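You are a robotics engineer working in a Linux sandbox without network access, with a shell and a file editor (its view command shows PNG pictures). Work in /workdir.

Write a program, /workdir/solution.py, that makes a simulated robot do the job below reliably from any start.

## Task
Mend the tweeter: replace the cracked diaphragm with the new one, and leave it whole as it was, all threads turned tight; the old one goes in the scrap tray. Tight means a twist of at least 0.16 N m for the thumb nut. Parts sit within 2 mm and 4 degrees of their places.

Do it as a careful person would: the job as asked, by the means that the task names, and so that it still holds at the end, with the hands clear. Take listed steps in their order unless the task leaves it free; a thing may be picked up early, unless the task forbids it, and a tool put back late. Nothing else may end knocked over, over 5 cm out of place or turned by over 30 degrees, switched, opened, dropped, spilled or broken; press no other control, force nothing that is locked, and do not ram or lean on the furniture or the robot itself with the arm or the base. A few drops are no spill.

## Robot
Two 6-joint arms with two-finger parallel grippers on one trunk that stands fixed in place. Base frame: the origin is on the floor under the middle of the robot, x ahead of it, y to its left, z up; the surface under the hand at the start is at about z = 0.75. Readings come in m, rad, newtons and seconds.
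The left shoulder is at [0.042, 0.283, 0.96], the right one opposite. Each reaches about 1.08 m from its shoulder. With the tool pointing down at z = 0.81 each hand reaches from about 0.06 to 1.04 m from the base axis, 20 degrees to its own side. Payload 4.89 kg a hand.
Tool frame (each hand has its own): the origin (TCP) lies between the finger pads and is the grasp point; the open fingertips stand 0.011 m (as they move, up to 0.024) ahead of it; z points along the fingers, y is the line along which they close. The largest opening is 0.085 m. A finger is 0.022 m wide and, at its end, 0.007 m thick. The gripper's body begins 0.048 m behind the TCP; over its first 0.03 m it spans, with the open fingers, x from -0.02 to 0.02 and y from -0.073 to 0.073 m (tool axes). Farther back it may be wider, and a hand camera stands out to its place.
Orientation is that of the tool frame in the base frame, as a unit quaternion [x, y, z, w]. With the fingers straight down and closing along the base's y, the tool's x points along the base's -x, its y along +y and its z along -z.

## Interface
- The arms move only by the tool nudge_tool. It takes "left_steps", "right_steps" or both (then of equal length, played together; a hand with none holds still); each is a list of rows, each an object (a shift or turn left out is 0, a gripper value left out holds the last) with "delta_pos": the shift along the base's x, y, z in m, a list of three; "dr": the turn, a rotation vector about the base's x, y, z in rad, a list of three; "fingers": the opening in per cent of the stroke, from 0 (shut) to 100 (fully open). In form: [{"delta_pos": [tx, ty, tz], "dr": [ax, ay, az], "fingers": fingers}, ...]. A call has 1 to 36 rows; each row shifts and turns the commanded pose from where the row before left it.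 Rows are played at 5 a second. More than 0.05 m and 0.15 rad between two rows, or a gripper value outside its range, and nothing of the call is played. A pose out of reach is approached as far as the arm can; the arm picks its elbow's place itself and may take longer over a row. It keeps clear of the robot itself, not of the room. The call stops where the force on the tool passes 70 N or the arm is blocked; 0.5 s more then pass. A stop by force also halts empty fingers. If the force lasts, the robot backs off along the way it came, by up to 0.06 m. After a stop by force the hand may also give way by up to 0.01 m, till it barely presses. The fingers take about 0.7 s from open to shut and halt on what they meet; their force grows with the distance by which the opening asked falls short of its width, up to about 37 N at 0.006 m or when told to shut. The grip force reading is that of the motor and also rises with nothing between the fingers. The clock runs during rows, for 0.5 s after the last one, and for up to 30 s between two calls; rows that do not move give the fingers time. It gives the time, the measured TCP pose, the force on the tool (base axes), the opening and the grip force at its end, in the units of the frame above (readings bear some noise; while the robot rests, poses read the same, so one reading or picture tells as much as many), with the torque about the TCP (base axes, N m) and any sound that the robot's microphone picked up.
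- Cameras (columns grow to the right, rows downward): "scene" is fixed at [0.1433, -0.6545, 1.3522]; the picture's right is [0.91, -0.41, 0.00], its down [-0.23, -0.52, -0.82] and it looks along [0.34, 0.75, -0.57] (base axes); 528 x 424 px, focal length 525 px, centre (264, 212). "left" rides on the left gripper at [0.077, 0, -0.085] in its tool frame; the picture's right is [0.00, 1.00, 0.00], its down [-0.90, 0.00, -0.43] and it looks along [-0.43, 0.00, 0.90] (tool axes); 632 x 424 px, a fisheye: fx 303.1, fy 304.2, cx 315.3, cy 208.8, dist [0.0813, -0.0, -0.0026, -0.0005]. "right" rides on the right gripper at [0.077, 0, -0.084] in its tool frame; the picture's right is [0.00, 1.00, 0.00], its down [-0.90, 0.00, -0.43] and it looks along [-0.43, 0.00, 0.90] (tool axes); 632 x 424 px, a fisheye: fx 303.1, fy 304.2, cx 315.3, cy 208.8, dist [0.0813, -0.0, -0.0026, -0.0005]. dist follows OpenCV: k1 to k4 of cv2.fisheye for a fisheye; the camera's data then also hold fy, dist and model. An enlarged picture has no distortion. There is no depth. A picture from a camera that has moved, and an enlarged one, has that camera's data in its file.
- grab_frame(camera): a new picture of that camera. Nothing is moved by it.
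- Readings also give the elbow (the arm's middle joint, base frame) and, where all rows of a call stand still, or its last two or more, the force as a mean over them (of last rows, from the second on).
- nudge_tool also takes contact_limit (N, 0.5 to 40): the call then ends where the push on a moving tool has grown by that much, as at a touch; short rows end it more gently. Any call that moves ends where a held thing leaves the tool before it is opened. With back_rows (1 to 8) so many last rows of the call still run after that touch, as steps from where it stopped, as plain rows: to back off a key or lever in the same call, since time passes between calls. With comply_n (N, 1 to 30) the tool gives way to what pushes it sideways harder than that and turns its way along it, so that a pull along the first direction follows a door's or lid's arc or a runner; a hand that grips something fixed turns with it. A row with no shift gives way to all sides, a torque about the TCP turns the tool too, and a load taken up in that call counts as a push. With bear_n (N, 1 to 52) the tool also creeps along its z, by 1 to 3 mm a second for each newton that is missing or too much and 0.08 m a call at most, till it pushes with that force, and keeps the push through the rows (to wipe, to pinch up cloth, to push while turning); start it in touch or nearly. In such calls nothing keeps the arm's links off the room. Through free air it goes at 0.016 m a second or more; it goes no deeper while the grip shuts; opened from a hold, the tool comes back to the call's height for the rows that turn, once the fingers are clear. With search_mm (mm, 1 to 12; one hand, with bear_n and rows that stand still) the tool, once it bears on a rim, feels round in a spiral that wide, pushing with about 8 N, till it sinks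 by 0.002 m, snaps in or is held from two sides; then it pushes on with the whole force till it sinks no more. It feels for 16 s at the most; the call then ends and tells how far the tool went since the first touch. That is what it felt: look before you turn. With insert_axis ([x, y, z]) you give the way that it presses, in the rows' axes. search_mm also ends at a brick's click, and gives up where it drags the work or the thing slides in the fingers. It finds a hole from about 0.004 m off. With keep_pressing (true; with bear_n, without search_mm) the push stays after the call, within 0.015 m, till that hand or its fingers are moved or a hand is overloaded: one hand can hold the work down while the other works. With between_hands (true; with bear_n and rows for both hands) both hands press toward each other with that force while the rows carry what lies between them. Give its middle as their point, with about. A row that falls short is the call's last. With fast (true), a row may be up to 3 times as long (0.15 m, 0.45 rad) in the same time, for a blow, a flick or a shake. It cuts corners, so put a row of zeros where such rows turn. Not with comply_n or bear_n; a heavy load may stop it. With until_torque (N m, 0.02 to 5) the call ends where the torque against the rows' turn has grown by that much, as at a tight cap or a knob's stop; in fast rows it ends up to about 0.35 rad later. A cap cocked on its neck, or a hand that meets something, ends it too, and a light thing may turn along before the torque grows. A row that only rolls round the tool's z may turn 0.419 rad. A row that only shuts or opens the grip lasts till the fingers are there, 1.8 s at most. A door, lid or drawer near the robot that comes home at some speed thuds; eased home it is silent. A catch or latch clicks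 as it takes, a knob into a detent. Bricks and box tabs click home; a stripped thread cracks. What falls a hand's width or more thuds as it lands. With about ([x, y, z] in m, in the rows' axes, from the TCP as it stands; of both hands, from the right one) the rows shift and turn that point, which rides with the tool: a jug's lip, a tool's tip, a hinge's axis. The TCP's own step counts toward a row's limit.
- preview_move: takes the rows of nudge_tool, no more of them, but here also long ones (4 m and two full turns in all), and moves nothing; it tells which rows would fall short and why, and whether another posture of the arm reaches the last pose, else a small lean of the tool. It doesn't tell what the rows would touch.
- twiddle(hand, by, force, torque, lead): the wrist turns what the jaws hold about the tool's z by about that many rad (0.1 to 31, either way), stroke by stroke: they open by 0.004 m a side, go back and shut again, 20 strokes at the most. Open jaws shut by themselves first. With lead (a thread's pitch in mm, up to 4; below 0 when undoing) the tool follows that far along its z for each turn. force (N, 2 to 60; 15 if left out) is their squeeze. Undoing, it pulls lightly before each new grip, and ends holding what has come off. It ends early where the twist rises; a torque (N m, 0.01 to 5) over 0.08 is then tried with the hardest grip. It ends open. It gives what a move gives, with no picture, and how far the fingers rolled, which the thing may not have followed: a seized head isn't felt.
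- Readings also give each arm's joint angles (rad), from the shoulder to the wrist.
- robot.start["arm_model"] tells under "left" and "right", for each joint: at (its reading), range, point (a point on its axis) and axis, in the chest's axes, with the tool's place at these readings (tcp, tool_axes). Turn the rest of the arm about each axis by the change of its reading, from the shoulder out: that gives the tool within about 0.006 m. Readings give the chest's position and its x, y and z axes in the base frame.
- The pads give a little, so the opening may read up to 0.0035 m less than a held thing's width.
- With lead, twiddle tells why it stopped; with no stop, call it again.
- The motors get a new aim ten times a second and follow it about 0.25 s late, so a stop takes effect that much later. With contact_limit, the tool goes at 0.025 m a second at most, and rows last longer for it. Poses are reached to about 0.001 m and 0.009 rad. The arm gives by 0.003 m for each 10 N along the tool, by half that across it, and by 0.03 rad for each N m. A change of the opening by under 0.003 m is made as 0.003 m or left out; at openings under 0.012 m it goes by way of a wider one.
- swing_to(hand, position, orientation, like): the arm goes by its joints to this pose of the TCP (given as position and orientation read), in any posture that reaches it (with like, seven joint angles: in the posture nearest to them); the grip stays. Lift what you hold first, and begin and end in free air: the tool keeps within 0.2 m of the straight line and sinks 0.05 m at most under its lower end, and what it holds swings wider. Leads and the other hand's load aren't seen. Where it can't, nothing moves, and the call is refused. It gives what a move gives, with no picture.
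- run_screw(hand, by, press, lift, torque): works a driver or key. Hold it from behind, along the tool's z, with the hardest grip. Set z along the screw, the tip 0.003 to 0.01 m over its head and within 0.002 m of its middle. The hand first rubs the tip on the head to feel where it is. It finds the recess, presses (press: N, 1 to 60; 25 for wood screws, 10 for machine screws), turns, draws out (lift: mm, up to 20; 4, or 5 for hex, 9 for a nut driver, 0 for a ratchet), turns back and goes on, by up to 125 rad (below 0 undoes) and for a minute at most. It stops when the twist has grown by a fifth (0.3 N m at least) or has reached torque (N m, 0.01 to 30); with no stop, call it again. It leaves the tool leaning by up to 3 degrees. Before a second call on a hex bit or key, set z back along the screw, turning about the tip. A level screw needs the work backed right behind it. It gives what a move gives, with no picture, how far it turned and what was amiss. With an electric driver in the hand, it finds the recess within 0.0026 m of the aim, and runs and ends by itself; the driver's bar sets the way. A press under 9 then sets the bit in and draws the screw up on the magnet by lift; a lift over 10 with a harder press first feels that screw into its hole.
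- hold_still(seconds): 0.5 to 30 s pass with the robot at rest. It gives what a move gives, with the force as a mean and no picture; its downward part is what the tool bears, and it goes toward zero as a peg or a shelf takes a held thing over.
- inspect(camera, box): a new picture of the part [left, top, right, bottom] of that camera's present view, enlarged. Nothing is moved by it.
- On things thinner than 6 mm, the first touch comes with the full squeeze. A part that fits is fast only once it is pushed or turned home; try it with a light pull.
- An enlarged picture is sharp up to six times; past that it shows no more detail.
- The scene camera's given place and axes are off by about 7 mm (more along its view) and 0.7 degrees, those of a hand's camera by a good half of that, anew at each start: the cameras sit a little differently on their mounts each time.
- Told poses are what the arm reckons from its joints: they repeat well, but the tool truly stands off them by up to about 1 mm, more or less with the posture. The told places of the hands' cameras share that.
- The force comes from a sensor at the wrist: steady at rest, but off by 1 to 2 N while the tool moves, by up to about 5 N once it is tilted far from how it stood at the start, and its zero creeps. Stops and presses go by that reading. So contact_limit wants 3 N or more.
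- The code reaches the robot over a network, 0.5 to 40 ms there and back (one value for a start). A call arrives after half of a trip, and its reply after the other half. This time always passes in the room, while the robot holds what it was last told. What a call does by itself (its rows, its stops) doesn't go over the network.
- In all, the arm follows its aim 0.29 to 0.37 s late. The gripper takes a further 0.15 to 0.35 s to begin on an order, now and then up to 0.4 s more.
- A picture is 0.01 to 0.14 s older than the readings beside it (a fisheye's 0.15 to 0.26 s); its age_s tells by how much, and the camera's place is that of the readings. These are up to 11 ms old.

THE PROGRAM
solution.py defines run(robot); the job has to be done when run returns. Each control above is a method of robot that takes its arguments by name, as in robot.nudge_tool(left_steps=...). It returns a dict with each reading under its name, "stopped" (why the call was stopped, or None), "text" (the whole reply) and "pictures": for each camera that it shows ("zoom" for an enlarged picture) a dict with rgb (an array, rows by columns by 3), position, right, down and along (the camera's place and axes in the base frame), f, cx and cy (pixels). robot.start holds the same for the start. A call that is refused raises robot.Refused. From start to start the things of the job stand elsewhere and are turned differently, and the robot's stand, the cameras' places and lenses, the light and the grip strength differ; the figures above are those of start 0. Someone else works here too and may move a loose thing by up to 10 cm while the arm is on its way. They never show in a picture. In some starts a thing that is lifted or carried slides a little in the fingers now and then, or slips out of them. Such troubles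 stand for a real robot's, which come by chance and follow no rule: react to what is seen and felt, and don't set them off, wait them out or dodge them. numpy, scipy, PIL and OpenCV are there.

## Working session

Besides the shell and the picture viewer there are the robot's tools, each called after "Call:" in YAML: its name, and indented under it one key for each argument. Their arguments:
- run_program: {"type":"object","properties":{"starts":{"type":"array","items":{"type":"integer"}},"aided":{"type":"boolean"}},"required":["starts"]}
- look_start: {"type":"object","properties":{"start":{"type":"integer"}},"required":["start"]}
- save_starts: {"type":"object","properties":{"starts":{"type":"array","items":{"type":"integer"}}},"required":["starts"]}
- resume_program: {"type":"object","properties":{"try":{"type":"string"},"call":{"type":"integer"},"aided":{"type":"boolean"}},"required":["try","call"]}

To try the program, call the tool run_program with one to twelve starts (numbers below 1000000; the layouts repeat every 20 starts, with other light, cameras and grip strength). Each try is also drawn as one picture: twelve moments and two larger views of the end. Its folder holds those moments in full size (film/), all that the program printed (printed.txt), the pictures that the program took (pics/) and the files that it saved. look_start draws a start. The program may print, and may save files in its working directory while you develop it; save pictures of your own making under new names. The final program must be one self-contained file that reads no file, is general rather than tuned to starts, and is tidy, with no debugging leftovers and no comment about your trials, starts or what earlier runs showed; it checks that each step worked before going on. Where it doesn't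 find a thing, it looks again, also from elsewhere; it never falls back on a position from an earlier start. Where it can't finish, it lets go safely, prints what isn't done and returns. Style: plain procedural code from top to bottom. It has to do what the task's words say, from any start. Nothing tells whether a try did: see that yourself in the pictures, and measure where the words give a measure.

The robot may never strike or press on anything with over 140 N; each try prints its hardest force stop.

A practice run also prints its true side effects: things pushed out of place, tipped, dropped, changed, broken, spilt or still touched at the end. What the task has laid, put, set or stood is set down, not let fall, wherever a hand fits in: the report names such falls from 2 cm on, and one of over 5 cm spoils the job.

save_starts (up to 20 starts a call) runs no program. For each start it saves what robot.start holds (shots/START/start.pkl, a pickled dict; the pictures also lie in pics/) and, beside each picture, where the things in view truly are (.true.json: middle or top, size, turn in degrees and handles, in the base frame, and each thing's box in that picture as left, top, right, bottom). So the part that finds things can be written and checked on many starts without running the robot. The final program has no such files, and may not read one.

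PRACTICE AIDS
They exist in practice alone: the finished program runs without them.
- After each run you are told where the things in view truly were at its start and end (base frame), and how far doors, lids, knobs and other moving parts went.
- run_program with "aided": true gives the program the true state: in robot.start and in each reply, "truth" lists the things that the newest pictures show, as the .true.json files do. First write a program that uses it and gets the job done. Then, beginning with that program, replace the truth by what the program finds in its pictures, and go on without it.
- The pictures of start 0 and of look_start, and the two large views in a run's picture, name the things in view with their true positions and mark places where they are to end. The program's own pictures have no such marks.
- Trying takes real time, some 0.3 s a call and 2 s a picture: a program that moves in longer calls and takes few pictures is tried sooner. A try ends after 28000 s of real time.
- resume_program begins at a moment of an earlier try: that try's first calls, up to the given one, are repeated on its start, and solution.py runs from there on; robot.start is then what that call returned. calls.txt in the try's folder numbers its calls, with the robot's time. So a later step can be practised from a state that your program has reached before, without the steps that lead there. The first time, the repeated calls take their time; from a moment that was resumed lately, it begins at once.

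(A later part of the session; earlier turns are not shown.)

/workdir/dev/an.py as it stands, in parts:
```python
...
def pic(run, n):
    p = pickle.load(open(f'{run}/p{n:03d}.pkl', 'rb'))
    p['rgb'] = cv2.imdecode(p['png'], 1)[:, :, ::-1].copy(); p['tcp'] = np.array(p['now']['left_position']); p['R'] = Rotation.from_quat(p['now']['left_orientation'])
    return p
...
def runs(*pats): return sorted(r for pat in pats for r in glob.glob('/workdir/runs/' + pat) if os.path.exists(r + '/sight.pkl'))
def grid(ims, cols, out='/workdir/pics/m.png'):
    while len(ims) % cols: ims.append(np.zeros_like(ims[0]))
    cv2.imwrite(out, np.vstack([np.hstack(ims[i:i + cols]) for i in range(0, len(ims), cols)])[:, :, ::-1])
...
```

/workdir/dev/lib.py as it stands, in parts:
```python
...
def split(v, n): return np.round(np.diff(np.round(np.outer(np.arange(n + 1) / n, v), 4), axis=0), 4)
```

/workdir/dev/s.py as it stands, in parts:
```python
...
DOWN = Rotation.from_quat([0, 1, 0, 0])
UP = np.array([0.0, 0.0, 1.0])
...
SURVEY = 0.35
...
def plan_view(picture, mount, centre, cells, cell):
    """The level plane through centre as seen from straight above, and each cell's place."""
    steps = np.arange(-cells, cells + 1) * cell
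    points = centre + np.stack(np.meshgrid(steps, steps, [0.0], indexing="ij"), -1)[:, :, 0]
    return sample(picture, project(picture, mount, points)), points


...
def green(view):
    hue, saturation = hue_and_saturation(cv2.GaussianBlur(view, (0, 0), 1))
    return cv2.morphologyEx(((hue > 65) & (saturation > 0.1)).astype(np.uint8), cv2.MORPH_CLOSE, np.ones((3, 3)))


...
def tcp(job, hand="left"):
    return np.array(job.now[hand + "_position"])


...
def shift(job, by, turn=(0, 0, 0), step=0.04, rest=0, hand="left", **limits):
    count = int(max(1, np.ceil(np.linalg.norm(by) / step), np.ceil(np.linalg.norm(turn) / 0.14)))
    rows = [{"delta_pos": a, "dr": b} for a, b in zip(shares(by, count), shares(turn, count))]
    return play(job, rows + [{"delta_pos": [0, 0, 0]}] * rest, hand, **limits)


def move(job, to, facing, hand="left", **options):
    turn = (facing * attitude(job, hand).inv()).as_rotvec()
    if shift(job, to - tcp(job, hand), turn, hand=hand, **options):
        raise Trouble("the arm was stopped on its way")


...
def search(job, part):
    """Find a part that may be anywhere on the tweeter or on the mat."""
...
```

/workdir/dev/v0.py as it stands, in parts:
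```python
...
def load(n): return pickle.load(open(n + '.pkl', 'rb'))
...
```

Call:
run_program:
  starts: [22,23,25,26,27,28]
  aided: true

```text
start 22: the program ran to its end; ended at 1053 s after 723 calls; force stops 0; side effects: none; picture: runs/016_start22/film.png
truly, at the start (base frame, m): new diaphragm middle [0.437, -0.048, 0.768], turned -90.0 degrees; tweeter cover middle [0.392, 0.08, 0.822], turned -90.0 degrees; thumb nut middle [0.429, 0.08, 0.846], turned -90.0 degrees; thumb nut middle [0.374, 0.112, 0.846], turned -90.0 degrees; thumb nut middle [0.374, 0.048, 0.846], turned -90.0 degrees; scrap tray top [0.377, -0.165, 0.764], turned -90.0 degrees; heavy stapler lever middle [0.837, 0.285, 0.954], turned to -0.0 degrees (shut 0.0, open 32.0); paper roll middle [0.575, 0.255, 0.778], turned 180.0 degrees; scrap tray middle [0.377, -0.165, 0.772], turned -90.0 degrees; tweeter leaflet middle [0.612, -0.02, 0.881], turned -90.0 degrees; staple strip middle [0.58, 0.34, 0.755], turned -90.0 degrees; adding machine total key middle [0.729, -0.179, 0.781], slid to -0.0 (shut 0.0, open 0.003); letter middle [0.618, -0.4, 0.752], turned -178.0 degrees; letter middle [0.618, -0.4, 0.751], turned -180.0 degrees; adding machine zero key middle [0.729, -0.151, 0.781], slid to -0.0 (shut 0.0, open 0.003); adding machine plus key middle [0.756, -0.207, 0.787], slid to -0.0 (shut 0.0, open 0.003)
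truly, at the end (base frame, m): new diaphragm middle [0.392, 0.08, 0.806], turned -91.0 degrees; spacer ring middle [0.391, 0.079, 0.815], turned -91.0 degrees; damping pad middle [0.392, 0.079, 0.824], turned -104.0 degrees; tweeter cover middle [0.392, 0.078, 0.822], turned -91.0 degrees; thumb nut middle [0.429, 0.079, 0.846], turned -170.0 degrees; thumb nut middle [0.374, 0.112, 0.846], turned 161.0 degrees; thumb nut middle [0.373, 0.048, 0.846], turned -139.0 degrees; cracked diaphragm middle [0.37, -0.166, 0.772], turned -90.0 degrees; scrap tray top [0.377, -0.165, 0.764], turned -90.0 degrees; tweeter magnet middle [0.392, 0.079, 0.804], turned -91.0 degrees; repair work board middle [0.392, 0.08, 0.758], turned -90.0 degrees; tweeter leaflet middle [0.612, -0.02, 0.881], turned -90.0 degrees; scrap tray middle [0.377, -0.165, 0.772], turned -90.0 degrees; letter middle [0.618, -0.4, 0.752], turned -178.0 degrees; letter middle [0.618, -0.4, 0.751], turned -180.0 degrees; wad of receipts middle [0.43, -0.72, 0.754], turned -76.0 degrees
truly, parts that move: heavy stapler lever turns from 0 (shut) to 32 (open) degrees: -0 at the start, -0 to -0 on the way, -0 at the end; adding machine total key slides from 0 (shut) to 3 (open) mm: -0 at the start, -0 to -0 on the way, -0 at the end; adding machine zero key slides from 0 (shut) to 3 (open) mm: -0 at the start, -0 to -0 on the way, -0 at the end; adding machine plus key slides from 0 (shut) to 3 (open) mm: -0 at the start, -0 to -0 on the way, -0 at the end; adding machine three key slides from 0 (shut) to 3 (open) mm: -0 at the start, -0 to -0 on the way, -0 at the end; hole punch lever turns from 0 (shut) to 34 (open) degrees: -0 at the start, -0 to -0 on the way, -0 at the end; adding machine one key slides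 from 0 (shut) to 3 (open) mm: -0 at the start, -0 to -0 on the way, -0 at the end; adding machine two key slides from 0 (shut) to 3 (open) mm: -0 at the start, -0 to -0 on the way, -0 at the end
The tweeter is mended.
t 1053.5 floor 0.7601 mount [ 0.0001  0.0036  0.0095  0.0014 -0.01    0.0008]

start 23: the program ran to its end; ended at 1100 s after 693 calls; force stops 0; side effects: none; picture: runs/016_start23/film.png
truly, at the start (base frame, m): new diaphragm middle [0.487, 0.052, 0.768], turned -90.0 degrees; tweeter cover middle [0.442, 0.18, 0.822], turned -90.0 degrees; thumb nut middle [0.479, 0.18, 0.846], turned -90.0 degrees; thumb nut middle [0.424, 0.212, 0.846], turned -90.0 degrees; thumb nut middle [0.424, 0.148, 0.846], turned -90.0 degrees; scrap tray top [0.427, -0.065, 0.764], turned -90.0 degrees; heavy stapler lever middle [0.887, 0.385, 0.954], turned to -0.0 degrees (shut 0.0, open 32.0); tweeter leaflet middle [0.66, 0.097, 0.881], turned -88.0 degrees; paper roll middle [0.625, 0.355, 0.778], turned 180.0 degrees; staple strip middle [0.63, 0.44, 0.755], turned -90.0 degrees; scrap tray middle [0.427, -0.065, 0.772], turned -90.0 degrees; pencil middle [0.69, 0.525, 0.753], turned -90.0 degrees; pencil middle [0.69, 0.549, 0.753], turned -90.0 degrees; pencil middle [0.69, 0.573, 0.753], turned -90.0 degrees; pencil middle [0.69, 0.597, 0.753], turned -90.0 degrees; adding machine zero key middle [0.779, -0.051, 0.781], slid to -0.0 (shut 0.0, open 0.003)
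truly, at the end (base frame, m): new diaphragm middle [0.442, 0.179, 0.806], turned -90.0 degrees; damping pad middle [0.441, 0.179, 0.824], turned -91.0 degrees; tweeter cover middle [0.442, 0.179, 0.822], turned -91.0 degrees; thumb nut middle [0.478, 0.179, 0.846], turned 175.0 degrees; thumb nut middle [0.423, 0.211, 0.846], turned 146.0 degrees; thumb nut middle [0.423, 0.147, 0.846], turned 180.0 degrees; cracked diaphragm middle [0.422, -0.065, 0.772], turned -90.0 degrees; scrap tray top [0.427, -0.065, 0.764], turned -90.0 degrees; tweeter magnet middle [0.441, 0.179, 0.804], turned -91.0 degrees; repair work board middle [0.442, 0.18, 0.758], turned -90.0 degrees; tweeter leaflet middle [0.66, 0.097, 0.881], turned -88.0 degrees; wad of receipts middle [0.48, -0.62, 0.754], turned -76.0 degrees; scrap tray middle [0.427, -0.065, 0.772], turned -90.0 degrees; tax form middle [0.385, -0.67, 0.756], its own corners [[0.221, -0.61, 0.735], [0.286, -0.816, 0.751], [0.551, -0.73, 0.758], [0.484, -0.524, 0.758]], 100% lying open; paper roll middle [0.625, 0.355, 0.778], turned 180.0 degrees
truly, parts that move: heavy stapler lever turns from 0 (shut) to 32 (open) degrees: -0 at the start, -0 to -0 on the way, -0 at the end; adding machine zero key slides from 0 (shut) to 3 (open) mm: -0 at the start, -0 to -0 on the way, -0 at the end; adding machine total key slides from 0 (shut) to 3 (open) mm: -0 at the start, -0 to -0 on the way, -0 at the end; label printer print key slides from 0 (shut) to 3 (open) mm: -0 at the start, -0 to -0 on the way, -0 at the end; heavy stapler staple magazine slides from 0 (shut) to 85 (open) mm: 0 at the start, 0 to 0 on the way, 0 at the end; adding machine two key slides from 0 (shut) to 3 (open) mm: -0 at the start, -0 to -0 on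 the way, -0 at the end; adding machine three key slides from 0 (shut) to 3 (open) mm: -0 at the start, -0 to -0 on the way, -0 at the end; adding machine plus key slides from 0 (shut) to 3 (open) mm: -0 at the start, -0 to -0 on the way, -0 at the end
The tweeter is mended.
t 1100.2 floor 0.7597 mount [-0.0037 -0.0012 -0.001  -0.0042 -0.0022 -0.0007]

start 25: the program ran to its end; ended at 1131 s after 731 calls; force stops 0; side effects: none; picture: runs/016_start25/film.png
truly, at the start (base frame, m): new diaphragm middle [0.437, 0.002, 0.768], turned -90.0 degrees; tweeter cover middle [0.392, 0.13, 0.822], turned -90.0 degrees; thumb nut middle [0.429, 0.13, 0.846], turned -90.0 degrees; thumb nut middle [0.374, 0.162, 0.846], turned -90.0 degrees; thumb nut middle [0.374, 0.098, 0.846], turned -90.0 degrees; scrap tray top [0.377, -0.115, 0.764], turned -90.0 degrees; heavy stapler lever middle [0.837, 0.335, 0.954], turned to -0.0 degrees (shut 0.0, open 32.0); paper roll middle [0.575, 0.305, 0.778], turned 180.0 degrees; staple strip middle [0.58, 0.39, 0.755], turned -90.0 degrees; tweeter leaflet middle [0.596, 0.043, 0.881], turned -90.0 degrees; pencil middle [0.64, 0.475, 0.753], turned -90.0 degrees; pencil middle [0.64, 0.499, 0.753], turned -90.0 degrees; pencil middle [0.64, 0.523, 0.753], turned -90.0 degrees; pencil middle [0.64, 0.547, 0.753], turned -90.0 degrees; label cassette middle [0.62, 0.62, 0.774], turned -90.0 degrees; label printer print key middle [0.813, 0.595, 0.836], slid to -0.0 (shut 0.0, open 0.003)
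truly, at the end (base frame, m): new diaphragm middle [0.392, 0.13, 0.806], turned -90.0 degrees; spacer ring middle [0.391, 0.13, 0.815], turned -90.0 degrees; damping pad middle [0.39, 0.13, 0.824], turned -90.0 degrees; tweeter cover middle [0.392, 0.13, 0.822], turned -91.0 degrees; thumb nut middle [0.428, 0.13, 0.846], turned 162.0 degrees; thumb nut middle [0.373, 0.162, 0.846], turned -170.0 degrees; thumb nut middle [0.372, 0.098, 0.846], turned 148.0 degrees; cracked diaphragm middle [0.371, -0.117, 0.772], turned -90.0 degrees; scrap tray top [0.377, -0.115, 0.764], turned -90.0 degrees; tweeter magnet middle [0.391, 0.13, 0.804], turned -91.0 degrees; tweeter leaflet middle [0.596, 0.043, 0.881], turned -90.0 degrees; repair work board middle [0.392, 0.13, 0.758], turned -90.0 degrees; wad of receipts middle [0.43, -0.67, 0.754], turned -76.0 degrees; scrap tray middle [0.377, -0.115, 0.772], turned -90.0 degrees; letter middle [0.618, -0.35, 0.752], turned -178.0 degrees; letter middle [0.618, -0.35, 0.751], turned -180.0 degrees
truly, parts that move: heavy stapler lever turns from 0 (shut) to 32 (open) degrees: -0 at the start, -0 to -0 on the way, -0 at the end; label printer print key slides from 0 (shut) to 3 (open) mm: -0 at the start, -0 to -0 on the way, -0 at the end; hole punch chad tray slides from 0 (shut) to 120 (open) mm: 0 at the start, 0 to 0 on the way, 0 at the end
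The tweeter is mended.
t 1130.7 floor 0.76 mount [-0.0028 -0.0007 -0.008  -0.0016  0.0004  0.0029]

start 26: the program ran to its end; ended at 484 s after 1115 calls; force stops 0; side effects: none; picture: runs/016_start26/film.png
truly, at the start (base frame, m): new diaphragm middle [0.387, 0.052, 0.768], turned -90.0 degrees; tweeter cover middle [0.342, 0.18, 0.822], turned -90.0 degrees; thumb nut middle [0.379, 0.18, 0.846], turned -90.0 degrees; thumb nut middle [0.324, 0.212, 0.846], turned -90.0 degrees; thumb nut middle [0.324, 0.148, 0.846], turned -90.0 degrees; scrap tray top [0.327, -0.065, 0.764], turned -90.0 degrees; paper roll middle [0.525, 0.355, 0.778], turned 180.0 degrees; tweeter leaflet middle [0.551, 0.088, 0.881], turned -90.0 degrees; staple strip middle [0.53, 0.44, 0.755], turned -90.0 degrees; pencil middle [0.59, 0.525, 0.753], turned -90.0 degrees; pencil middle [0.59, 0.549, 0.753], turned -90.0 degrees; pencil middle [0.59, 0.573, 0.753], turned -90.0 degrees; pencil middle [0.59, 0.597, 0.753], turned -90.0 degrees; heavy stapler lever middle [0.787, 0.385, 0.954], turned to -0.0 degrees (shut 0.0, open 32.0); label cassette middle [0.57, 0.67, 0.774], turned -90.0 degrees; tweeter magnet middle [0.342, 0.18, 0.804], turned -90.0 degrees
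truly, at the end (base frame, m): new diaphragm middle [0.387, 0.052, 0.768], turned -90.0 degrees; spacer ring middle [0.342, 0.18, 0.815], turned -90.0 degrees; damping pad middle [0.404, 0.284, 0.766], turned -90.0 degrees; tweeter cover middle [0.385, 0.388, 0.784], turned -90.0 degrees; thumb nut middle [0.282, 0.086, 0.77], turned -158.0 degrees; thumb nut middle [0.343, 0.292, 0.77], turned -158.0 degrees; thumb nut middle [0.341, 0.068, 0.77], turned -158.0 degrees; cracked diaphragm middle [0.342, 0.18, 0.806], turned -90.0 degrees; scrap tray top [0.327, -0.065, 0.764], turned -90.0 degrees; tweeter magnet middle [0.342, 0.18, 0.804], turned -90.0 degrees; repair work board middle [0.342, 0.18, 0.758], turned -90.0 degrees; tweeter leaflet middle [0.551, 0.088, 0.881], turned -90.0 degrees; paper roll middle [0.525, 0.355, 0.778], turned 180.0 degrees; scrap tray middle [0.327, -0.065, 0.772], turned -90.0 degrees; wad of receipts middle [0.38, -0.62, 0.754], turned -76.0 degrees; staple strip middle [0.53, 0.44, 0.755], turned -90.0 degrees
truly, parts that move: heavy stapler lever turns from 0 (shut) to 32 (open) degrees: -0 at the start, -0 to -0 on the way, -0 at the end; hole punch chad tray slides from 0 (shut) to 120 (open) mm: 0 at the start, 0 to 0 on the way, 0 at the end
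take off the ring: there is no free place on the mat
take off the ring: there is no free place on the mat
take off the ring: there is no free place on the mat
take off the ring: there is no free place on the mat
take off the ring: there is no free place on the mat
take off the ring: there is no free place on the mat
Stopped: could not take off the ring. Not done: take off the ring; scrap the cracked diaphragm; fit the new diaphragm; fit the ring; fit the pad; fit the cover; screw on nut 1; screw on nut 2; screw on nut 3; make sure that nut 1 is tight; make sure that nut 2 is tight; make sure that nut 3 is tight
t 483.8 floor 0.7598 mount [ 0.0039 -0.0001  0.004   0.0006  0.003  -0.0017]

start 27: the program ran to its end; ended at 1102 s after 722 calls; force stops 0; side effects: none; picture: runs/016_start27/film.png
truly, at the start (base frame, m): new diaphragm middle [0.387, 0.002, 0.768], turned -90.0 degrees; tweeter cover middle [0.342, 0.13, 0.822], turned -90.0 degrees; thumb nut middle [0.379, 0.13, 0.846], turned -90.0 degrees; thumb nut middle [0.324, 0.162, 0.846], turned -90.0 degrees; thumb nut middle [0.324, 0.098, 0.846], turned -90.0 degrees; scrap tray top [0.327, -0.115, 0.764], turned -90.0 degrees; tweeter leaflet middle [0.55, 0.04, 0.881], turned -90.0 degrees; adding machine plus key middle [0.706, -0.157, 0.787], slid to -0.0 (shut 0.0, open 0.003); adding machine minus key middle [0.733, -0.157, 0.793], slid to -0.0 (shut 0.0, open 0.003); adding machine clear key middle [0.761, -0.157, 0.799], slid to -0.0 (shut 0.0, open 0.003); paper roll middle [0.525, 0.305, 0.778], turned 180.0 degrees; heavy stapler lever middle [0.787, 0.335, 0.954], turned to -0.0 degrees (shut 0.0, open 32.0); adding machine power key middle [0.796, -0.183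, 0.806], slid to -0.0 (shut 0.0, open 0.003); scrap tray middle [0.327, -0.115, 0.772], turned -90.0 degrees; letter middle [0.568, -0.35, 0.752], turned -178.0 degrees; staple strip middle [0.53, 0.39, 0.755], turned -90.0 degrees
truly, at the end (base frame, m): new diaphragm middle [0.344, 0.131, 0.806], turned -90.0 degrees; spacer ring middle [0.343, 0.131, 0.815], turned -33.0 degrees; damping pad middle [0.343, 0.132, 0.824], turned -103.0 degrees; tweeter cover middle [0.344, 0.132, 0.822], turned -91.0 degrees; thumb nut middle [0.381, 0.131, 0.846], turned -138.0 degrees; thumb nut middle [0.326, 0.164, 0.846], turned -124.0 degrees; thumb nut middle [0.325, 0.099, 0.846], turned -83.0 degrees; cracked diaphragm middle [0.323, -0.115, 0.772], turned -90.0 degrees; scrap tray top [0.328, -0.115, 0.764], turned -90.0 degrees; tweeter magnet middle [0.344, 0.131, 0.804], turned -91.0 degrees; tweeter leaflet middle [0.55, 0.04, 0.881], turned -90.0 degrees; repair work board middle [0.343, 0.13, 0.758], turned -90.0 degrees; scrap tray middle [0.328, -0.115, 0.772], turned -90.0 degrees; wad of receipts middle [0.38, -0.67, 0.754], turned -76.0 degrees; letter middle [0.568, -0.35, 0.752], turned -178.0 degrees; letter middle [0.568, -0.35, 0.751], turned 180.0 degrees
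truly, parts that move: adding machine plus key slides from 0 (shut) to 3 (open) mm: -0 at the start, -0 to -0 on the way, -0 at the end; adding machine minus key slides from 0 (shut) to 3 (open) mm: -0 at the start, -0 to -0 on the way, -0 at the end; adding machine clear key slides from 0 (shut) to 3 (open) mm: -0 at the start, -0 to -0 on the way, -0 at the end; heavy stapler lever turns from 0 (shut) to 32 (open) degrees: -0 at the start, -0 to -0 on the way, -0 at the end; adding machine power key slides from 0 (shut) to 3 (open) mm: -0 at the start, -0 to -0 on the way, -0 at the end
The tweeter is mended.
t 1102.1 floor 0.7599 mount [ 0.0001 -0.002  -0.0014  0.0019 -0.003  -0.0064]

start 28: the program ran to its end; ended at 1067 s after 719 calls; force stops 0; side effects: none; picture: runs/016_start28/film.png
truly, at the start (base frame, m): new diaphragm middle [0.387, 0.002, 0.768], turned -90.0 degrees; tweeter cover middle [0.342, 0.13, 0.822], turned -90.0 degrees; thumb nut middle [0.379, 0.13, 0.846], turned -90.0 degrees; thumb nut middle [0.324, 0.162, 0.846], turned -90.0 degrees; thumb nut middle [0.324, 0.098, 0.846], turned -90.0 degrees; scrap tray top [0.327, -0.115, 0.764], turned -90.0 degrees; heavy stapler lever middle [0.787, 0.335, 0.954], turned to -0.0 degrees (shut 0.0, open 32.0); paper roll middle [0.525, 0.305, 0.778], turned 180.0 degrees; tweeter leaflet middle [0.565, 0.033, 0.881], turned -90.0 degrees; staple strip middle [0.53, 0.39, 0.755], turned -90.0 degrees; pencil middle [0.59, 0.475, 0.753], turned -90.0 degrees; pencil middle [0.59, 0.499, 0.753], turned -90.0 degrees; pencil middle [0.59, 0.523, 0.753], turned -90.0 degrees; adding machine zero key middle [0.679, -0.101, 0.781], slid to -0.0 (shut 0.0, open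 0.003); adding machine total key middle [0.679, -0.129, 0.781], slid to -0.0 (shut 0.0, open 0.003); pencil middle [0.59, 0.547, 0.753], turned -90.0 degrees
truly, at the end (base frame, m): new diaphragm middle [0.342, 0.129, 0.806], turned -90.0 degrees; spacer ring middle [0.341, 0.13, 0.815], turned -32.0 degrees; damping pad middle [0.34, 0.129, 0.824], turned -106.0 degrees; tweeter cover middle [0.342, 0.129, 0.822], turned -92.0 degrees; thumb nut middle [0.379, 0.129, 0.846], turned 162.0 degrees; thumb nut middle [0.324, 0.162, 0.846], turned -171.0 degrees; thumb nut middle [0.323, 0.098, 0.846], turned -141.0 degrees; cracked diaphragm middle [0.32, -0.116, 0.772], turned -90.0 degrees; scrap tray top [0.327, -0.115, 0.764], turned -90.0 degrees; tweeter magnet middle [0.342, 0.129, 0.804], turned -91.0 degrees; repair work board middle [0.342, 0.13, 0.758], turned -90.0 degrees; tweeter leaflet middle [0.565, 0.033, 0.881], turned -90.0 degrees; scrap tray middle [0.327, -0.115, 0.772], turned -90.0 degrees; wad of receipts middle [0.38, -0.67, 0.754], turned -76.0 degrees; letter middle [0.568, -0.35, 0.752], turned -178.0 degrees; letter middle [0.568, -0.35, 0.751], turned 180.0 degrees
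truly, parts that move: heavy stapler lever turns from 0 (shut) to 32 (open) degrees: -0 at the start, -0 to -0 on the way, -0 at the end; adding machine zero key slides from 0 (shut) to 3 (open) mm: -0 at the start, -0 to -0 on the way, -0 at the end; adding machine total key slides from 0 (shut) to 3 (open) mm: -0 at the start, -0 to -0 on the way, -0 at the end; adding machine one key slides from 0 (shut) to 3 (open) mm: -0 at the start, -0 to -0 on the way, -0 at the end; adding machine two key slides from 0 (shut) to 3 (open) mm: -0 at the start, -0 to -0 on the way, -0 at the end; adding machine three key slides from 0 (shut) to 3 (open) mm: -0 at the start, -0 to -0 on the way, -0 at the end; adding machine four key slides from 0 (shut) to 3 (open) mm: -0 at the start, -0 to -0 on the way, -0 at the end; hole punch lever turns from 0 (shut) to 34 (open) degrees: -0 at the start, -0 to -0 on the way, -0 at the end
The tweeter is mended.
t 1066.5 floor 0.7597 mount [ 0.0015  0.0003  0.0069 -0.0034  0.0033 -0.0045]
```

```bash
cd /workdir/runs && awk '/^== screw_on/{c++} c==1' 016_start27/log.txt | grep -v "align\|pic [0-9]* insp" | sed -e 's/w=\[[-0. ]*\]//; s/d=\[[-0. ]*\]//; s/  */ /g; s/stopped in row//; s/(left hand)//' | cut -c1-185 | tail -62; grep -il "crack\b\|cracks\|sound" 016*/log.txt; grep -h "sound\|thud\|click" 016*/log.txt | sed 's/.*g=//' | cut -c1-150 | sort | uniq -c | sort -rn | head
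```

```text
 screw_on/insert t=639.5 d=[ 0. 0. -13.4] [4] -> p=[0.3807 0.13 0.8918] q6=0.431 F=[-0.2, 0.0, -0.1] Tz=0.01 gap=0.0212 g=21.2 
 insert/hold_over t=640.5 -> p=[0.3807 0.13 0.8919] q6=0.431 F=[-0.2, 0.1, 0.1] Tz=0.01 gap=0.0212 g=20.6 
 see held nut pic 61 0.10s | q=0.84 [0.3813 0.1306 0.8552] [ 0. -0.2 0.6] col=[33.81 0.89] err=[1.3 0.6 0.2] yaw=-23.0 tilt=1
 insert/hold_over t=641.6 d=[-1. 0.1 0. ] -> p=[0.3792 0.1301 0.8919] q6=0.433 F=[-0.7, -0.3, -0.1] Tz=0.0 gap=0.0212 g=21.3 
 screw_on/insert t=646.0 d=[ 0. 0. -18.7] [4] -> p=[0.38 0.13 0.8784] q6=0.433 F=[1.9, 0.0, 0.1] Tz=-0.02 gap=0.0212 g=20.4 STOP  15 : the force on the tool changed by as much as was as
 insert/release t=647.4 [33.0] -> p=[0.38 0.13 0.8784] q6=0.433 F=[-0.1, 0.3, 0.3] Tz=-0.01 gap=0.0329 g=0.2 
 screw_on/run_down t=648.3 d=[0.3 0.6 0.5] w=[-0.002 0.004 0. ] -> p=[0.3793 0.1309 0.8794] q6=0.426 F=[-0.8, 0.1, 0.1] Tz=0.0 gap=0.0329 g=0.1 
 screw_on/run_down t=650.2 w=[0. 0. 2.424] -> p=[0.3796 0.1308 0.8795] q6=2.852 F=[-0.2, 0.0, 0.4] Tz=-0.01 gap=0.0329 g=0.1 
 run_down/squeeze t=655.8 [18.0] -> p=[0.3804 0.1297 0.8798] q6=2.847 F=[-0.8, -4.1, -0.1] Tz=-0.06 gap=0.0216 g=21.3 
 screw_on/run_down t=656.7 d=[ 0. 0. -1.] -> p=[0.3805 0.1298 0.8798] q6=2.847 F=[-1.3, -3.6, 2.1] Tz=-0.06 gap=0.0216 g=21.5 
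 run_down/turn_down t=660.2 w=[ 0. 0. -5.697] [0.1] -> p=[0.3805 0.1301 0.8786] q6=-2.84 F=[-0.4, -1.1, 0.1] Tz=0.03 gap=0.0212 g=20.3 
 run_down/held_by_thread t=661.5 d=[0. 0. 8.] [5] -> p=[0.3805 0.1301 0.8786] q6=-2.84 F=[-1.0, -0.4, -0.1] Tz=0.0 gap=0.0212 g=20.2 STOP  4 : the force on the tool changed by as much a
 run_down/held_by_thread t=662.4 -> p=[0.3805 0.1301 0.8786] q6=-2.84 F=[-0.6, -0.1, -0.3] Tz=-0.01 gap=0.0212 g=20.4 
 grip_anew/release t=663.7 [33.0] -> p=[0.3812 0.1308 0.8788] q6=-2.841 F=[-0.3, 0.0, -0.3] Tz=0.0 gap=0.0329 g=0.0 
 run_down/grip_anew t=667.2 w=[0. 0. 5.691] -> p=[0.3811 0.1307 0.8789] q6=2.845 F=[-0.3, -0.2, 0.1] Tz=-0.01 gap=0.0329 g=0.1 
 run_down/grip_anew t=668.0 d=[ 0. 0. -0.9] -> p=[0.3812 0.1307 0.8778] q6=2.841 F=[-0.2, -0.2, 0.1] Tz=-0.01 gap=0.0329 g=0.2 
 grip_anew/squeeze t=670.2 [18.0] -> p=[0.3803 0.1299 0.8777] q6=2.841 F=[-0.7, -4.5, 0.3] Tz=-0.01 gap=0.0223 g=25.7 
 run_down/turn_down t=673.6 w=[ 0. 0. -5.691] [0.1] -> p=[0.3796 0.1305 0.8772] q6=-2.848 F=[-2.3, -2.7, 0.2] Tz=0.03 gap=0.0212 g=21.4 
 grip_anew/release t=674.9 [33.0] -> p=[0.3807 0.1304 0.8778] q6=-2.852 F=[-0.1, -0.1, 0.0] Tz=0.0 gap=0.0329 g=0.0 
 run_down/grip_anew t=678.4 w=[0. 0. 5.702] -> p=[0.3808 0.1304 0.8779] q6=2.857 F=[-0.6, 0.1, 0.5] Tz=-0.01 gap=0.0329 g=0.1 
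 run_down/grip_anew t=679.2 d=[ 0. 0. -0.8] -> p=[0.381 0.1305 0.8769] q6=2.854 F=[-0.4, 0.1, 0.0] Tz=0.02 gap=0.0329 g=0.1 
 grip_anew/squeeze t=681.2 [18.0] -> p=[0.3805 0.1301 0.877 ] q6=2.854 F=[-0.8, -4.6, 0.1] Tz=-0.02 gap=0.0223 g=25.8 
 run_down/turn_down t=684.6 w=[ 0. 0. -5.704] [0.1] -> p=[0.3803 0.1303 0.876 ] q6=-2.847 F=[-0.3, -1.1, 0.1] Tz=0.03 gap=0.0223 g=25.4 
 grip_anew/release t=685.9 [33.0] -> p=[0.3807 0.1304 0.8772] q6=-2.847 F=[-0.2, -0.2, 0.1] Tz=0.0 gap=0.0324 g=0.1 
 run_down/grip_anew t=689.4 w=[0. 0. 5.697] -> p=[0.3807 0.1303 0.8772] q6=2.847 F=[-0.6, 0.1, -0.1] Tz=-0.01 gap=0.0324 g=0.1 
 run_down/grip_anew t=690.3 d=[ 0. 0. -1.] -> p=[0.3806 0.1302 0.8764] q6=2.845 F=[-0.7, 0.3, -0.1] Tz=0.0 gap=0.0324 g=0.1 
 grip_anew/squeeze t=692.2 [18.0] -> p=[0.3806 0.1301 0.8765] q6=2.843 F=[-3.3, -1.8, 0.2] Tz=0.01 gap=0.0228 g=26.1 
 run_down/turn_down t=696.6 w=[ 0. 0. -5.693] [0.1] -> p=[0.3806 0.1306 0.8753] q6=-2.838 F=[-0.4, -1.0, -0.5] Tz=-0.01 gap=0.0228 g=26.2 
 grip_anew/release t=698.8 [33.0] -> p=[0.3806 0.1306 0.8756] q6=-2.847 F=[-0.2, 0.3, 0.0] Tz=0.02 gap=0.0329 g=0.1 
 run_down/grip_anew t=702.4 w=[0. 0. 5.697] -> p=[0.3806 0.1306 0.8757] q6=2.855 F=[-0.1, -0.2, 0.3] Tz=-0.01 gap=0.0329 g=0.0 
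 run_down/grip_anew t=703.3 d=[ 0. 0. -0.4] -> p=[0.3806 0.1305 0.8756] q6=2.855 F=[0.0, -0.2, 0.3] Tz=-0.01 gap=0.0329 g=0.0 
 grip_anew/squeeze t=704.6 [18.0] -> p=[0.3804 0.1303 0.8757] q6=2.855 F=[-2.5, -2.1, 0.3] Tz=0.02 gap=0.0223 g=29.2 
 run_down/turn_down t=709.0 w=[ 0. 0. -5.705] [0.1] -> p=[0.3806 0.1305 0.8748] q6=-2.847 F=[0.3, -0.9, -2.4] Tz=-0.01 gap=0.0223 g=28.6 
 grip_anew/release t=711.1 [33.0] -> p=[0.3806 0.1305 0.8758] q6=-2.847 F=[-0.3, 0.1, -0.4] Tz=-0.01 gap=0.0331 g=0.1 
 run_down/grip_anew t=714.6 w=[0. 0. 5.697] -> p=[0.3806 0.1304 0.8752] q6=2.845 F=[0.1, 0.6, 0.1] Tz=-0.01 gap=0.0331 g=0.2 
 run_down/grip_anew t=715.5 d=[ 0. 0. -0.8] -> p=[0.3806 0.1304 0.8752] q6=2.843 F=[0.1, 0.4, 0.1] Tz=-0.01 gap=0.0331 g=0.1 
 grip_anew/squeeze t=717.0 [18.0] -> p=[0.3806 0.1302 0.8742] q6=2.843 F=[0.0, 0.5, -0.1] Tz=-0.01 gap=0.0212 g=21.4 
 run_down/turn_down t=726.5 w=[ 0. 0. -5.693] [0.1] -> p=[0.3806 0.1305 0.8735] q6=-2.843 F=[-0.2, -0.4, -3.0] Tz=-0.01 gap=0.0212 g=20.8 
 grip_anew/release t=728.7 [33.0] -> p=[0.3805 0.1305 0.8744] q6=-2.843 F=[-0.2, 0.1, -0.3] Tz=-0.01 gap=0.0329 g=0.2 
 run_down/grip_anew t=732.2 w=[0. 0. 5.693] -> p=[0.3806 0.1305 0.8748] q6=2.847 F=[-0.3, -0.1, -0.1] Tz=-0.01 gap=0.0329 g=0.0 
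 run_down/grip_anew t=733.0 d=[ 0. 0. -1.3] -> p=[0.3805 0.1304 0.8736] q6=2.843 F=[-0.6, 0.1, -0.3] Tz=-0.02 gap=0.0329 g=0.1 
 grip_anew/squeeze t=734.4 [18.0] -> p=[0.3803 0.1303 0.8737] q6=2.845 F=[-0.4, -0.4, -0.2] Tz=-0.03 gap=0.0223 g=25.8 
 run_down/turn_down t=740.5 w=[ 0. 0. -5.695] [0.1] -> p=[0.3803 0.1309 0.8731] q6=-1.255 F=[-0.4, 0.2, 0.0] Tz=-0.1 gap=0.0212 g=21.3 STOP  27 : the torque grew by the amount asked; th
 tighten/release t=741.8 [33.0] -> p=[0.3803 0.1309 0.8731] q6=-1.253 F=[-0.3, -0.2, 0.1] Tz=0.0 gap=0.0329 g=0.1 
 screw_on/tighten t=743.2 w=[0. 0. 1.253] -> p=[0.3803 0.1309 0.8731] q6=-0.002 F=[0.0, 0.2, 0.3] Tz=0.0 gap=0.0329 g=0.1 
 tighten/squeeze t=745.4 [18.0] -> p=[0.3802 0.1307 0.8732] q6=-0.002 F=[0.0, -0.1, 0.4] Tz=0.0 gap=0.0228 g=26.6 
 screw_on/tighten t=746.9 [0.0] -> p=[0.3802 0.1307 0.8732] q6=-0.002 F=[-0.2, 0.1, 0.2] Tz=0.01 gap=0.0228 g=43.9 
 screw_on/tighten t=747.9 w=[ 0. 0. -0.04] -> p=[0.3802 0.1307 0.8732] q6=-0.037 F=[-0.2, -0.2, -0.3] Tz=0.12 gap=0.0228 g=43.7 
 screw_on/tighten t=748.7 w=[ 0. 0. -0.04] -> p=[0.3802 0.1307 0.8732] q6=-0.073 F=[0.0, 0.2, -0.1] Tz=0.14 gap=0.0228 g=43.9 
 screw_on/tighten t=749.6 w=[ 0. 0. -0.04] -> p=[0.3802 0.1307 0.8732] q6=-0.117 F=[-0.5, 0.0, -0.1] Tz=0.12 gap=0.0228 g=43.6 
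 screw_on/tighten t=750.5 w=[ 0. 0. -0.04] -> p=[0.3802 0.1307 0.8732] q6=-0.157 F=[-0.4, 0.0, -0.1] Tz=0.13 gap=0.0228 g=44.1 
 screw_on/tighten t=751.3 w=[ 0. 0. -0.04] -> p=[0.3802 0.1307 0.8732] q6=-0.194 F=[0.0, -0.2, 0.0] Tz=0.19 gap=0.0228 g=43.2 
 screw_on/tighten t=752.2 w=[ 0. 0. -0.04] -> p=[0.3802 0.1306 0.8732] q6=-0.232 F=[-0.3, -0.1, 0.0] Tz=0.18 gap=0.0228 g=43.9 
 screw_on/tighten t=753.1 w=[ 0. 0. -0.04] -> p=[0.3802 0.1306 0.8732] q6=-0.272 F=[-0.8, -0.7, 0.6] Tz=0.21 gap=0.0228 g=44.1 
 screw_on/tighten t=754.0 w=[ 0. 0. -0.04] -> p=[0.3802 0.1306 0.8732] q6=-0.311 F=[-0.6, -0.4, -0.3] Tz=0.26 gap=0.0228 g=43.8 
 tighten/release t=755.2 [33.0] -> p=[0.3802 0.1306 0.8732] q6=-0.319 F=[-0.5, -0.2, -0.3] Tz=0.0 gap=0.0329 g=0.0 
 screw_on/tighten t=756.3 d=[ 0. 0. 46.7] -> p=[0.3797 0.1307 0.9203] q6=-0.319 F=[-0.5, -0.1, -0.4] Tz=-0.01 gap=0.0329 g=0.0 
 check_seated/look_from_both_sides t=757.2 d=[0. 0. 9.6] -> p=[0.38 0.1308 0.9296] q6=-0.319 F=[-0.2, 0.2, -0.9] Tz=-0.02 gap=0.0329 g=0.0 
 check_seated/look_from_both_sides t=758.2 w=[0. 0. 0.736] -> p=[0.3804 0.1314 0.9295] q6=0.412 F=[-0.6, -0.3, -0.4] Tz=-0.02 gap=0.0329 g=0.0 
 check_seated/look_from_both_sides t=759.5 d=[ 0. -35.7 0.4] w=[ 0.004 -0.006 0.002] -> p=[0.3802 0.0952 0.9297] q6=0.492 F=[-0.1, 0.0, -0.3] Tz=-0.02 gap=0.0329 g=0.0 
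 check_seated/look_from_both_sides t=761.0 d=[ 0.2 70.5 0.2] w=[-0.002 0. 0.002] -> p=[0.3802 0.166 0.9298] q6=0.339 F=[0.1, -0.3, -0.4] Tz=-0.01 gap=0.0329 g=0.1 
 see nut pic 62 0.05s | q=0.88 [0.3809 0.1313 0.8357] [0. 0. 0.4] col=[34.19 0.88] err=[ 0.9 0.3 -0.3] yaw=-47.0 tilt=0
```

```bash
cd /workdir/dev && cat > sm.py <<'E'
import re,sys,glob,numpy as np
for f in sorted(x for p in sys.argv[1:] for x in glob.glob(f'/workdir/runs/{p}/log.txt')):
    L=open(f).read().split('\n'); out=[]; cur=None; mx=0; taps=[]
    for l in L:
        if l.startswith('=='):
            cur=dict(name=l.split()[1],kind=l.split("'")[1][:5],tz=[],taps=0,turn=0,F=0,q=None); out.append(cur)
        m=re.search(r'q6=(\S+) F=\[(.*?)\] Tz=(\S+)',l)
        if not m or not cur: continue
        F=np.array(m[2].split(','),float); cur['F']=max(cur['F'],np.linalg.norm(F[:2]))
        if '/tighten' in l and '-0.04' in l: cur['tz'].append(float(m[3]))
        if '/insert' in l and '[4]' in l and 'STOP' in l: cur['taps']+=1
        if 'turn_down' in l: cur['turn']+=cur['q']-float(m[1])
        cur['q']=float(m[1])
    print(f.split('/')[-2],'taps',[c['taps'] for c in out if c['name'] in('put_on','screw_on')],'turn',[round(c['turn'],1) for c in out if c['name']=='screw_on'],'maxF %.1f'%max(c['F'] for c in out))
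    print('    tz',[(len(c['tz']),c['tz'][-1]) for c in out if c['tz'] and c['name']=='screw_on'],'again',[c['tz'] for c in out if c['name']=='go_over'])
    for l in L:
        if l.startswith('TROUBLE'): print('   ',l[:110])
E
python3 sm.py '016*' | uniq
```

```text
016_start22 taps [1, 1, 1, 1, 1, 1, 1] turn [38.7, 38.6, 39.1] maxF 4.7
    tz [(12, 0.26), (7, 0.26), (16, 0.29)] again [[0.23, 0.2, 0.19, 0.15, 0.13, 0.1, 0.07, 0.01, -0.02, -0.08, -0.01, 0.16, 0.26, 0.3], [0.03, 0.0, -0.03, -0.05, 0.11, 0.22, 0.29], [0.31, -0.01]]
016_start23 taps [1, 1, 1, 2, 1, 1, 1] turn [38.5, 39.1, 38.4] maxF 5.2
    tz [(7, 0.33), (8, 0.26), (6, 0.26)] again [[0.03, 0.01, -0.05, -0.01, 0.12, 0.25, 0.32], [0.32, 0.0], [0.19, 0.26]]
016_start25 taps [1, 1, 1, 1, 1, 1, 1] turn [38.5, 38.9, 38.8] maxF 4.1
    tz [(8, 0.27), (16, 0.27), (11, 0.28)] again [[0.12, 0.07, 0.02, -0.02, -0.06, -0.05, 0.11, 0.24, 0.31], [0.32, -0.02], [0.24, 0.18, 0.15, 0.12, 0.07, 0.03, 0.0, -0.05, -0.11, 0.02, 0.21, 0.3]]
016_start26 taps [] turn [] maxF 1.5
    tz [] again []
    TROUBLE in take_off/free_spot there is no free place on the mat
016_start27 taps [1, 1, 1, 1, 1, 1, 1] turn [38.2, 38.0, 38.1] maxF 4.7
    tz [(8, 0.26), (14, 0.32), (11, 0.26)] again [[0.31, -0.01], [0.34], [0.26, 0.33]]
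016_start28 taps [1, 1, 1, 1, 1, 1, 1] turn [38.5, 38.9, 39.1] maxF 5.4
    tz [(9, 0.27), (15, 0.27), (17, 0.26)] again [[0.04, 0.04, 0.02, -0.05, 0.02, 0.17, 0.24, 0.27], [0.29, -0.01], [0.21, 0.35]]
```

```bash
cd /workdir/dev && cat > t16.py <<'E'
from an import *
import sys
for run in runs(*sys.argv[1:]):
    last=None; line=run[-7:]
    for f in sorted(glob.glob(run+'/p*.pkl')):
        p=pickle.load(open(f,'rb')); d={t['name']:t for t in p['truth'] or [] if 'centre' in t}
        if 'tweeter magnet' not in d or 'repair work board' not in d: continue
        cur=(tuple(d['tweeter magnet']['centre'][:2]),d['tweeter magnet']['yaw'],tuple(d['repair work board']['centre'][:2]))
        if last is None: first=cur
        elif cur!=last: line+=f" | {p['now']['t']:.0f}s {p['stack'][0]} m{((np.array(cur[0])-first[0])*1e3).round().astype(int)} {cur[1]+90:.0f} b{((np.array(cur[2])-first[2])*1e3).round().astype(int)}"
        last=cur
    print(line)
E
python3 t16.py '016*'; grep -c preview ../runs/016_start26/log.txt; python3 - <<'E'
from an import *
import s
run='/workdir/runs/016_start26'
fs=[pickle.load(open(f,'rb')) for f in sorted(glob.glob(run+'/p*.pkl'))]
ns=[p['n'] for p in fs if p['stack'][-1]=='free_spot']
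ims=[]
for n in ns[5:7]:
    p=pic(run,n); v,pts=s.plan_view(p,p['mount'],np.array([0.342,0.18,p['floor']]),170,0.002)
    v=v[100:240]; m=s.green(v)
    ims+= [cv2.resize(v.astype(np.uint8),None,fx=2,fy=2),cv2.resize(np.dstack([m*255]*3),None,fx=2,fy=2)]
grid(ims,2)
E
```

```text
start22 | 837s screw_on m[ 0 -1] 0 b[0 0] | 978s screw_on m[ 0 -1] -1 b[0 0]
start23 | 243s take_off m[ 0 -1] 0 b[0 0] | 1030s screw_on m[-1 -1] -1 b[0 0]
start25 | 1053s screw_on m[-1  0] -1 b[0 0]
start26
start27 | 245s take_off m[1 0] 0 b[0 0] | 760s screw_on m[1 1] 0 b[1 0] | 902s screw_on m[2 1] 0 b[1 0] | 1038s screw_on m[2 1] -1 b[1 0]
start28 | 1002s screw_on m[ 0 -1] -1 b[0 0]
790
```

View /workdir/pics/m.png

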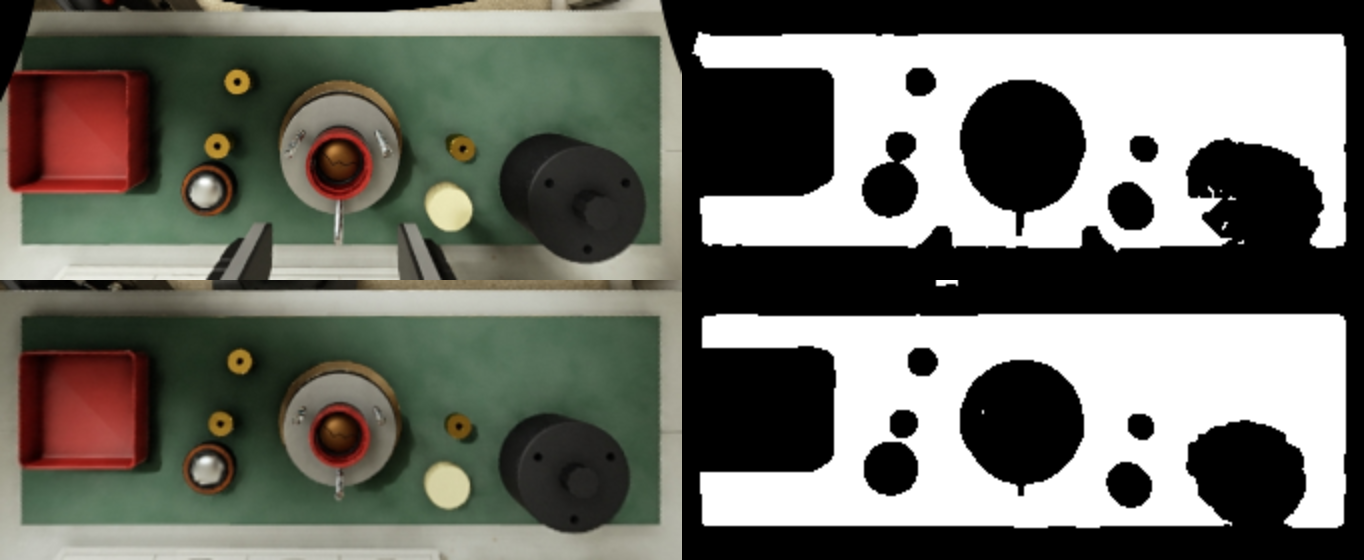

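```bash
cd /workdir/dev && cat > x2.py <<'E'


def run(robot):
    job = SimpleNamespace(robot=robot, now=robot.start, mount=np.zeros(6), floor=0.76, held=None)
    for hand in ("left", "right"):
        shift(job, max(0.0, job.floor + SURVEY - tcp(job, hand)[2]) * UP, hand=hand)
    move(job, np.array([0.30, 0.78, job.floor + SURVEY]), DOWN, hand="left")
    move(job, np.array([0.36, 0.15, job.floor + 0.25]), DOWN, hand="right")
    print(job.now['left_elbow'], job.now['right_elbow'], job.now['left_position'], job.now['right_joint angles'])
    why = {}
    for yaw in (0, 1.5, -1.5):
        print('yaw', yaw)
        for x in (0.22, 0.25, 0.28, 0.31, 0.40, 0.54):
            line = ''
            for y in np.arange(-0.3, 0.61, 0.05):
                a = np.array([x, y, 0.92]) - tcp(job, 'right')
                r = robot.preview_move(right_steps=[{'delta_pos': a.round(4).tolist(), 'dr': [0, 0, yaw]}, {'delta_pos': [0, 0, -0.137]}])
                t = r['right hand would fall short']
                line += '.' if not t.startswith('row') else 'A' if 'other arm' in t else 'B' if 'body' in t else 'X'
                why[line[-1]] = t
            print(x, line)
    print(why)
    move(job, np.array([0.32, 0.45, job.floor + 0.16]), DOWN, hand="right")
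    print(job.now['right_elbow'], job.now['right_position'], job.now['right_joint angles'])
E
cat s.py x2.py > ../solution.py
```

```text
(no output)
```

Call:
run_program:
  starts: [26]
  aided: true

```text
start 26: the program crashed; ended at 7 s after 7 calls; force stops 0; side effects: none; picture: runs/017_start26/film.png
truly, at the start (base frame, m): new diaphragm middle [0.387, 0.052, 0.768], turned -90.0 degrees; tweeter cover middle [0.342, 0.18, 0.822], turned -90.0 degrees; thumb nut middle [0.379, 0.18, 0.846], turned -90.0 degrees; thumb nut middle [0.324, 0.212, 0.846], turned -90.0 degrees; thumb nut middle [0.324, 0.148, 0.846], turned -90.0 degrees; scrap tray top [0.327, -0.065, 0.764], turned -90.0 degrees; paper roll middle [0.525, 0.355, 0.778], turned 180.0 degrees; tweeter leaflet middle [0.551, 0.088, 0.881], turned -90.0 degrees; staple strip middle [0.53, 0.44, 0.755], turned -90.0 degrees; pencil middle [0.59, 0.525, 0.753], turned -90.0 degrees; pencil middle [0.59, 0.549, 0.753], turned -90.0 degrees; pencil middle [0.59, 0.573, 0.753], turned -90.0 degrees; pencil middle [0.59, 0.597, 0.753], turned -90.0 degrees; heavy stapler lever middle [0.787, 0.385, 0.954], turned to -0.0 degrees (shut 0.0, open 32.0); label cassette middle [0.57, 0.67, 0.774], turned -90.0 degrees; tweeter magnet middle [0.342, 0.18, 0.804], turned -90.0 degrees
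truly, at the end (base frame, m): new diaphragm middle [0.387, 0.052, 0.768], turned -90.0 degrees; tweeter cover middle [0.342, 0.18, 0.822], turned -90.0 degrees; thumb nut middle [0.379, 0.18, 0.846], turned -90.0 degrees; thumb nut middle [0.324, 0.212, 0.846], turned -90.0 degrees; thumb nut middle [0.324, 0.148, 0.846], turned -90.0 degrees; scrap tray top [0.327, -0.065, 0.764], turned -90.0 degrees; tweeter magnet middle [0.342, 0.18, 0.804], turned -90.0 degrees; repair work board middle [0.342, 0.18, 0.758], turned -90.0 degrees; tweeter leaflet middle [0.551, 0.088, 0.881], turned -90.0 degrees; scrap tray middle [0.327, -0.065, 0.772], turned -90.0 degrees; paper roll middle [0.525, 0.355, 0.778], turned 180.0 degrees; parcel middle [0.542, 0.87, 0.785], turned -90.0 degrees; staple strip middle [0.53, 0.44, 0.755], turned -90.0 degrees; label cassette middle [0.57, 0.67, 0.774], turned -90.0 degrees
truly, parts that move: heavy stapler lever turns from 0 (shut) to 32 (open) degrees: -0 at the start, -0 to -0 on the way, -0 at the end; hole punch lever turns from 0 (shut) to 34 (open) degrees: -0 at the start, -0 to -0 on the way, -0 at the end
[0.045, 0.3421, 1.3771] [0.1518, -0.298, 1.3568] [0.2996, 0.7804, 1.1097] [0.876, 0.367, 0.0, 1.475, 1.841, 1.571, 0.878]
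yaw 0
Traceback (most recent call last):
  File "solution.py", line 893, in run
    t = r['right hand would fall short']
        ~^^^^^^^^^^^^^^^^^^^^^^^^^^^^^^^
KeyError: 'right hand would fall short'
```

```bash
cd /workdir/dev && sed -i "s/r\['right hand would fall short'\]/r.get('right hand would fall short', str(r))/" x2.py && cat s.py x2.py > ../solution.py
```

```text
(no output)
```

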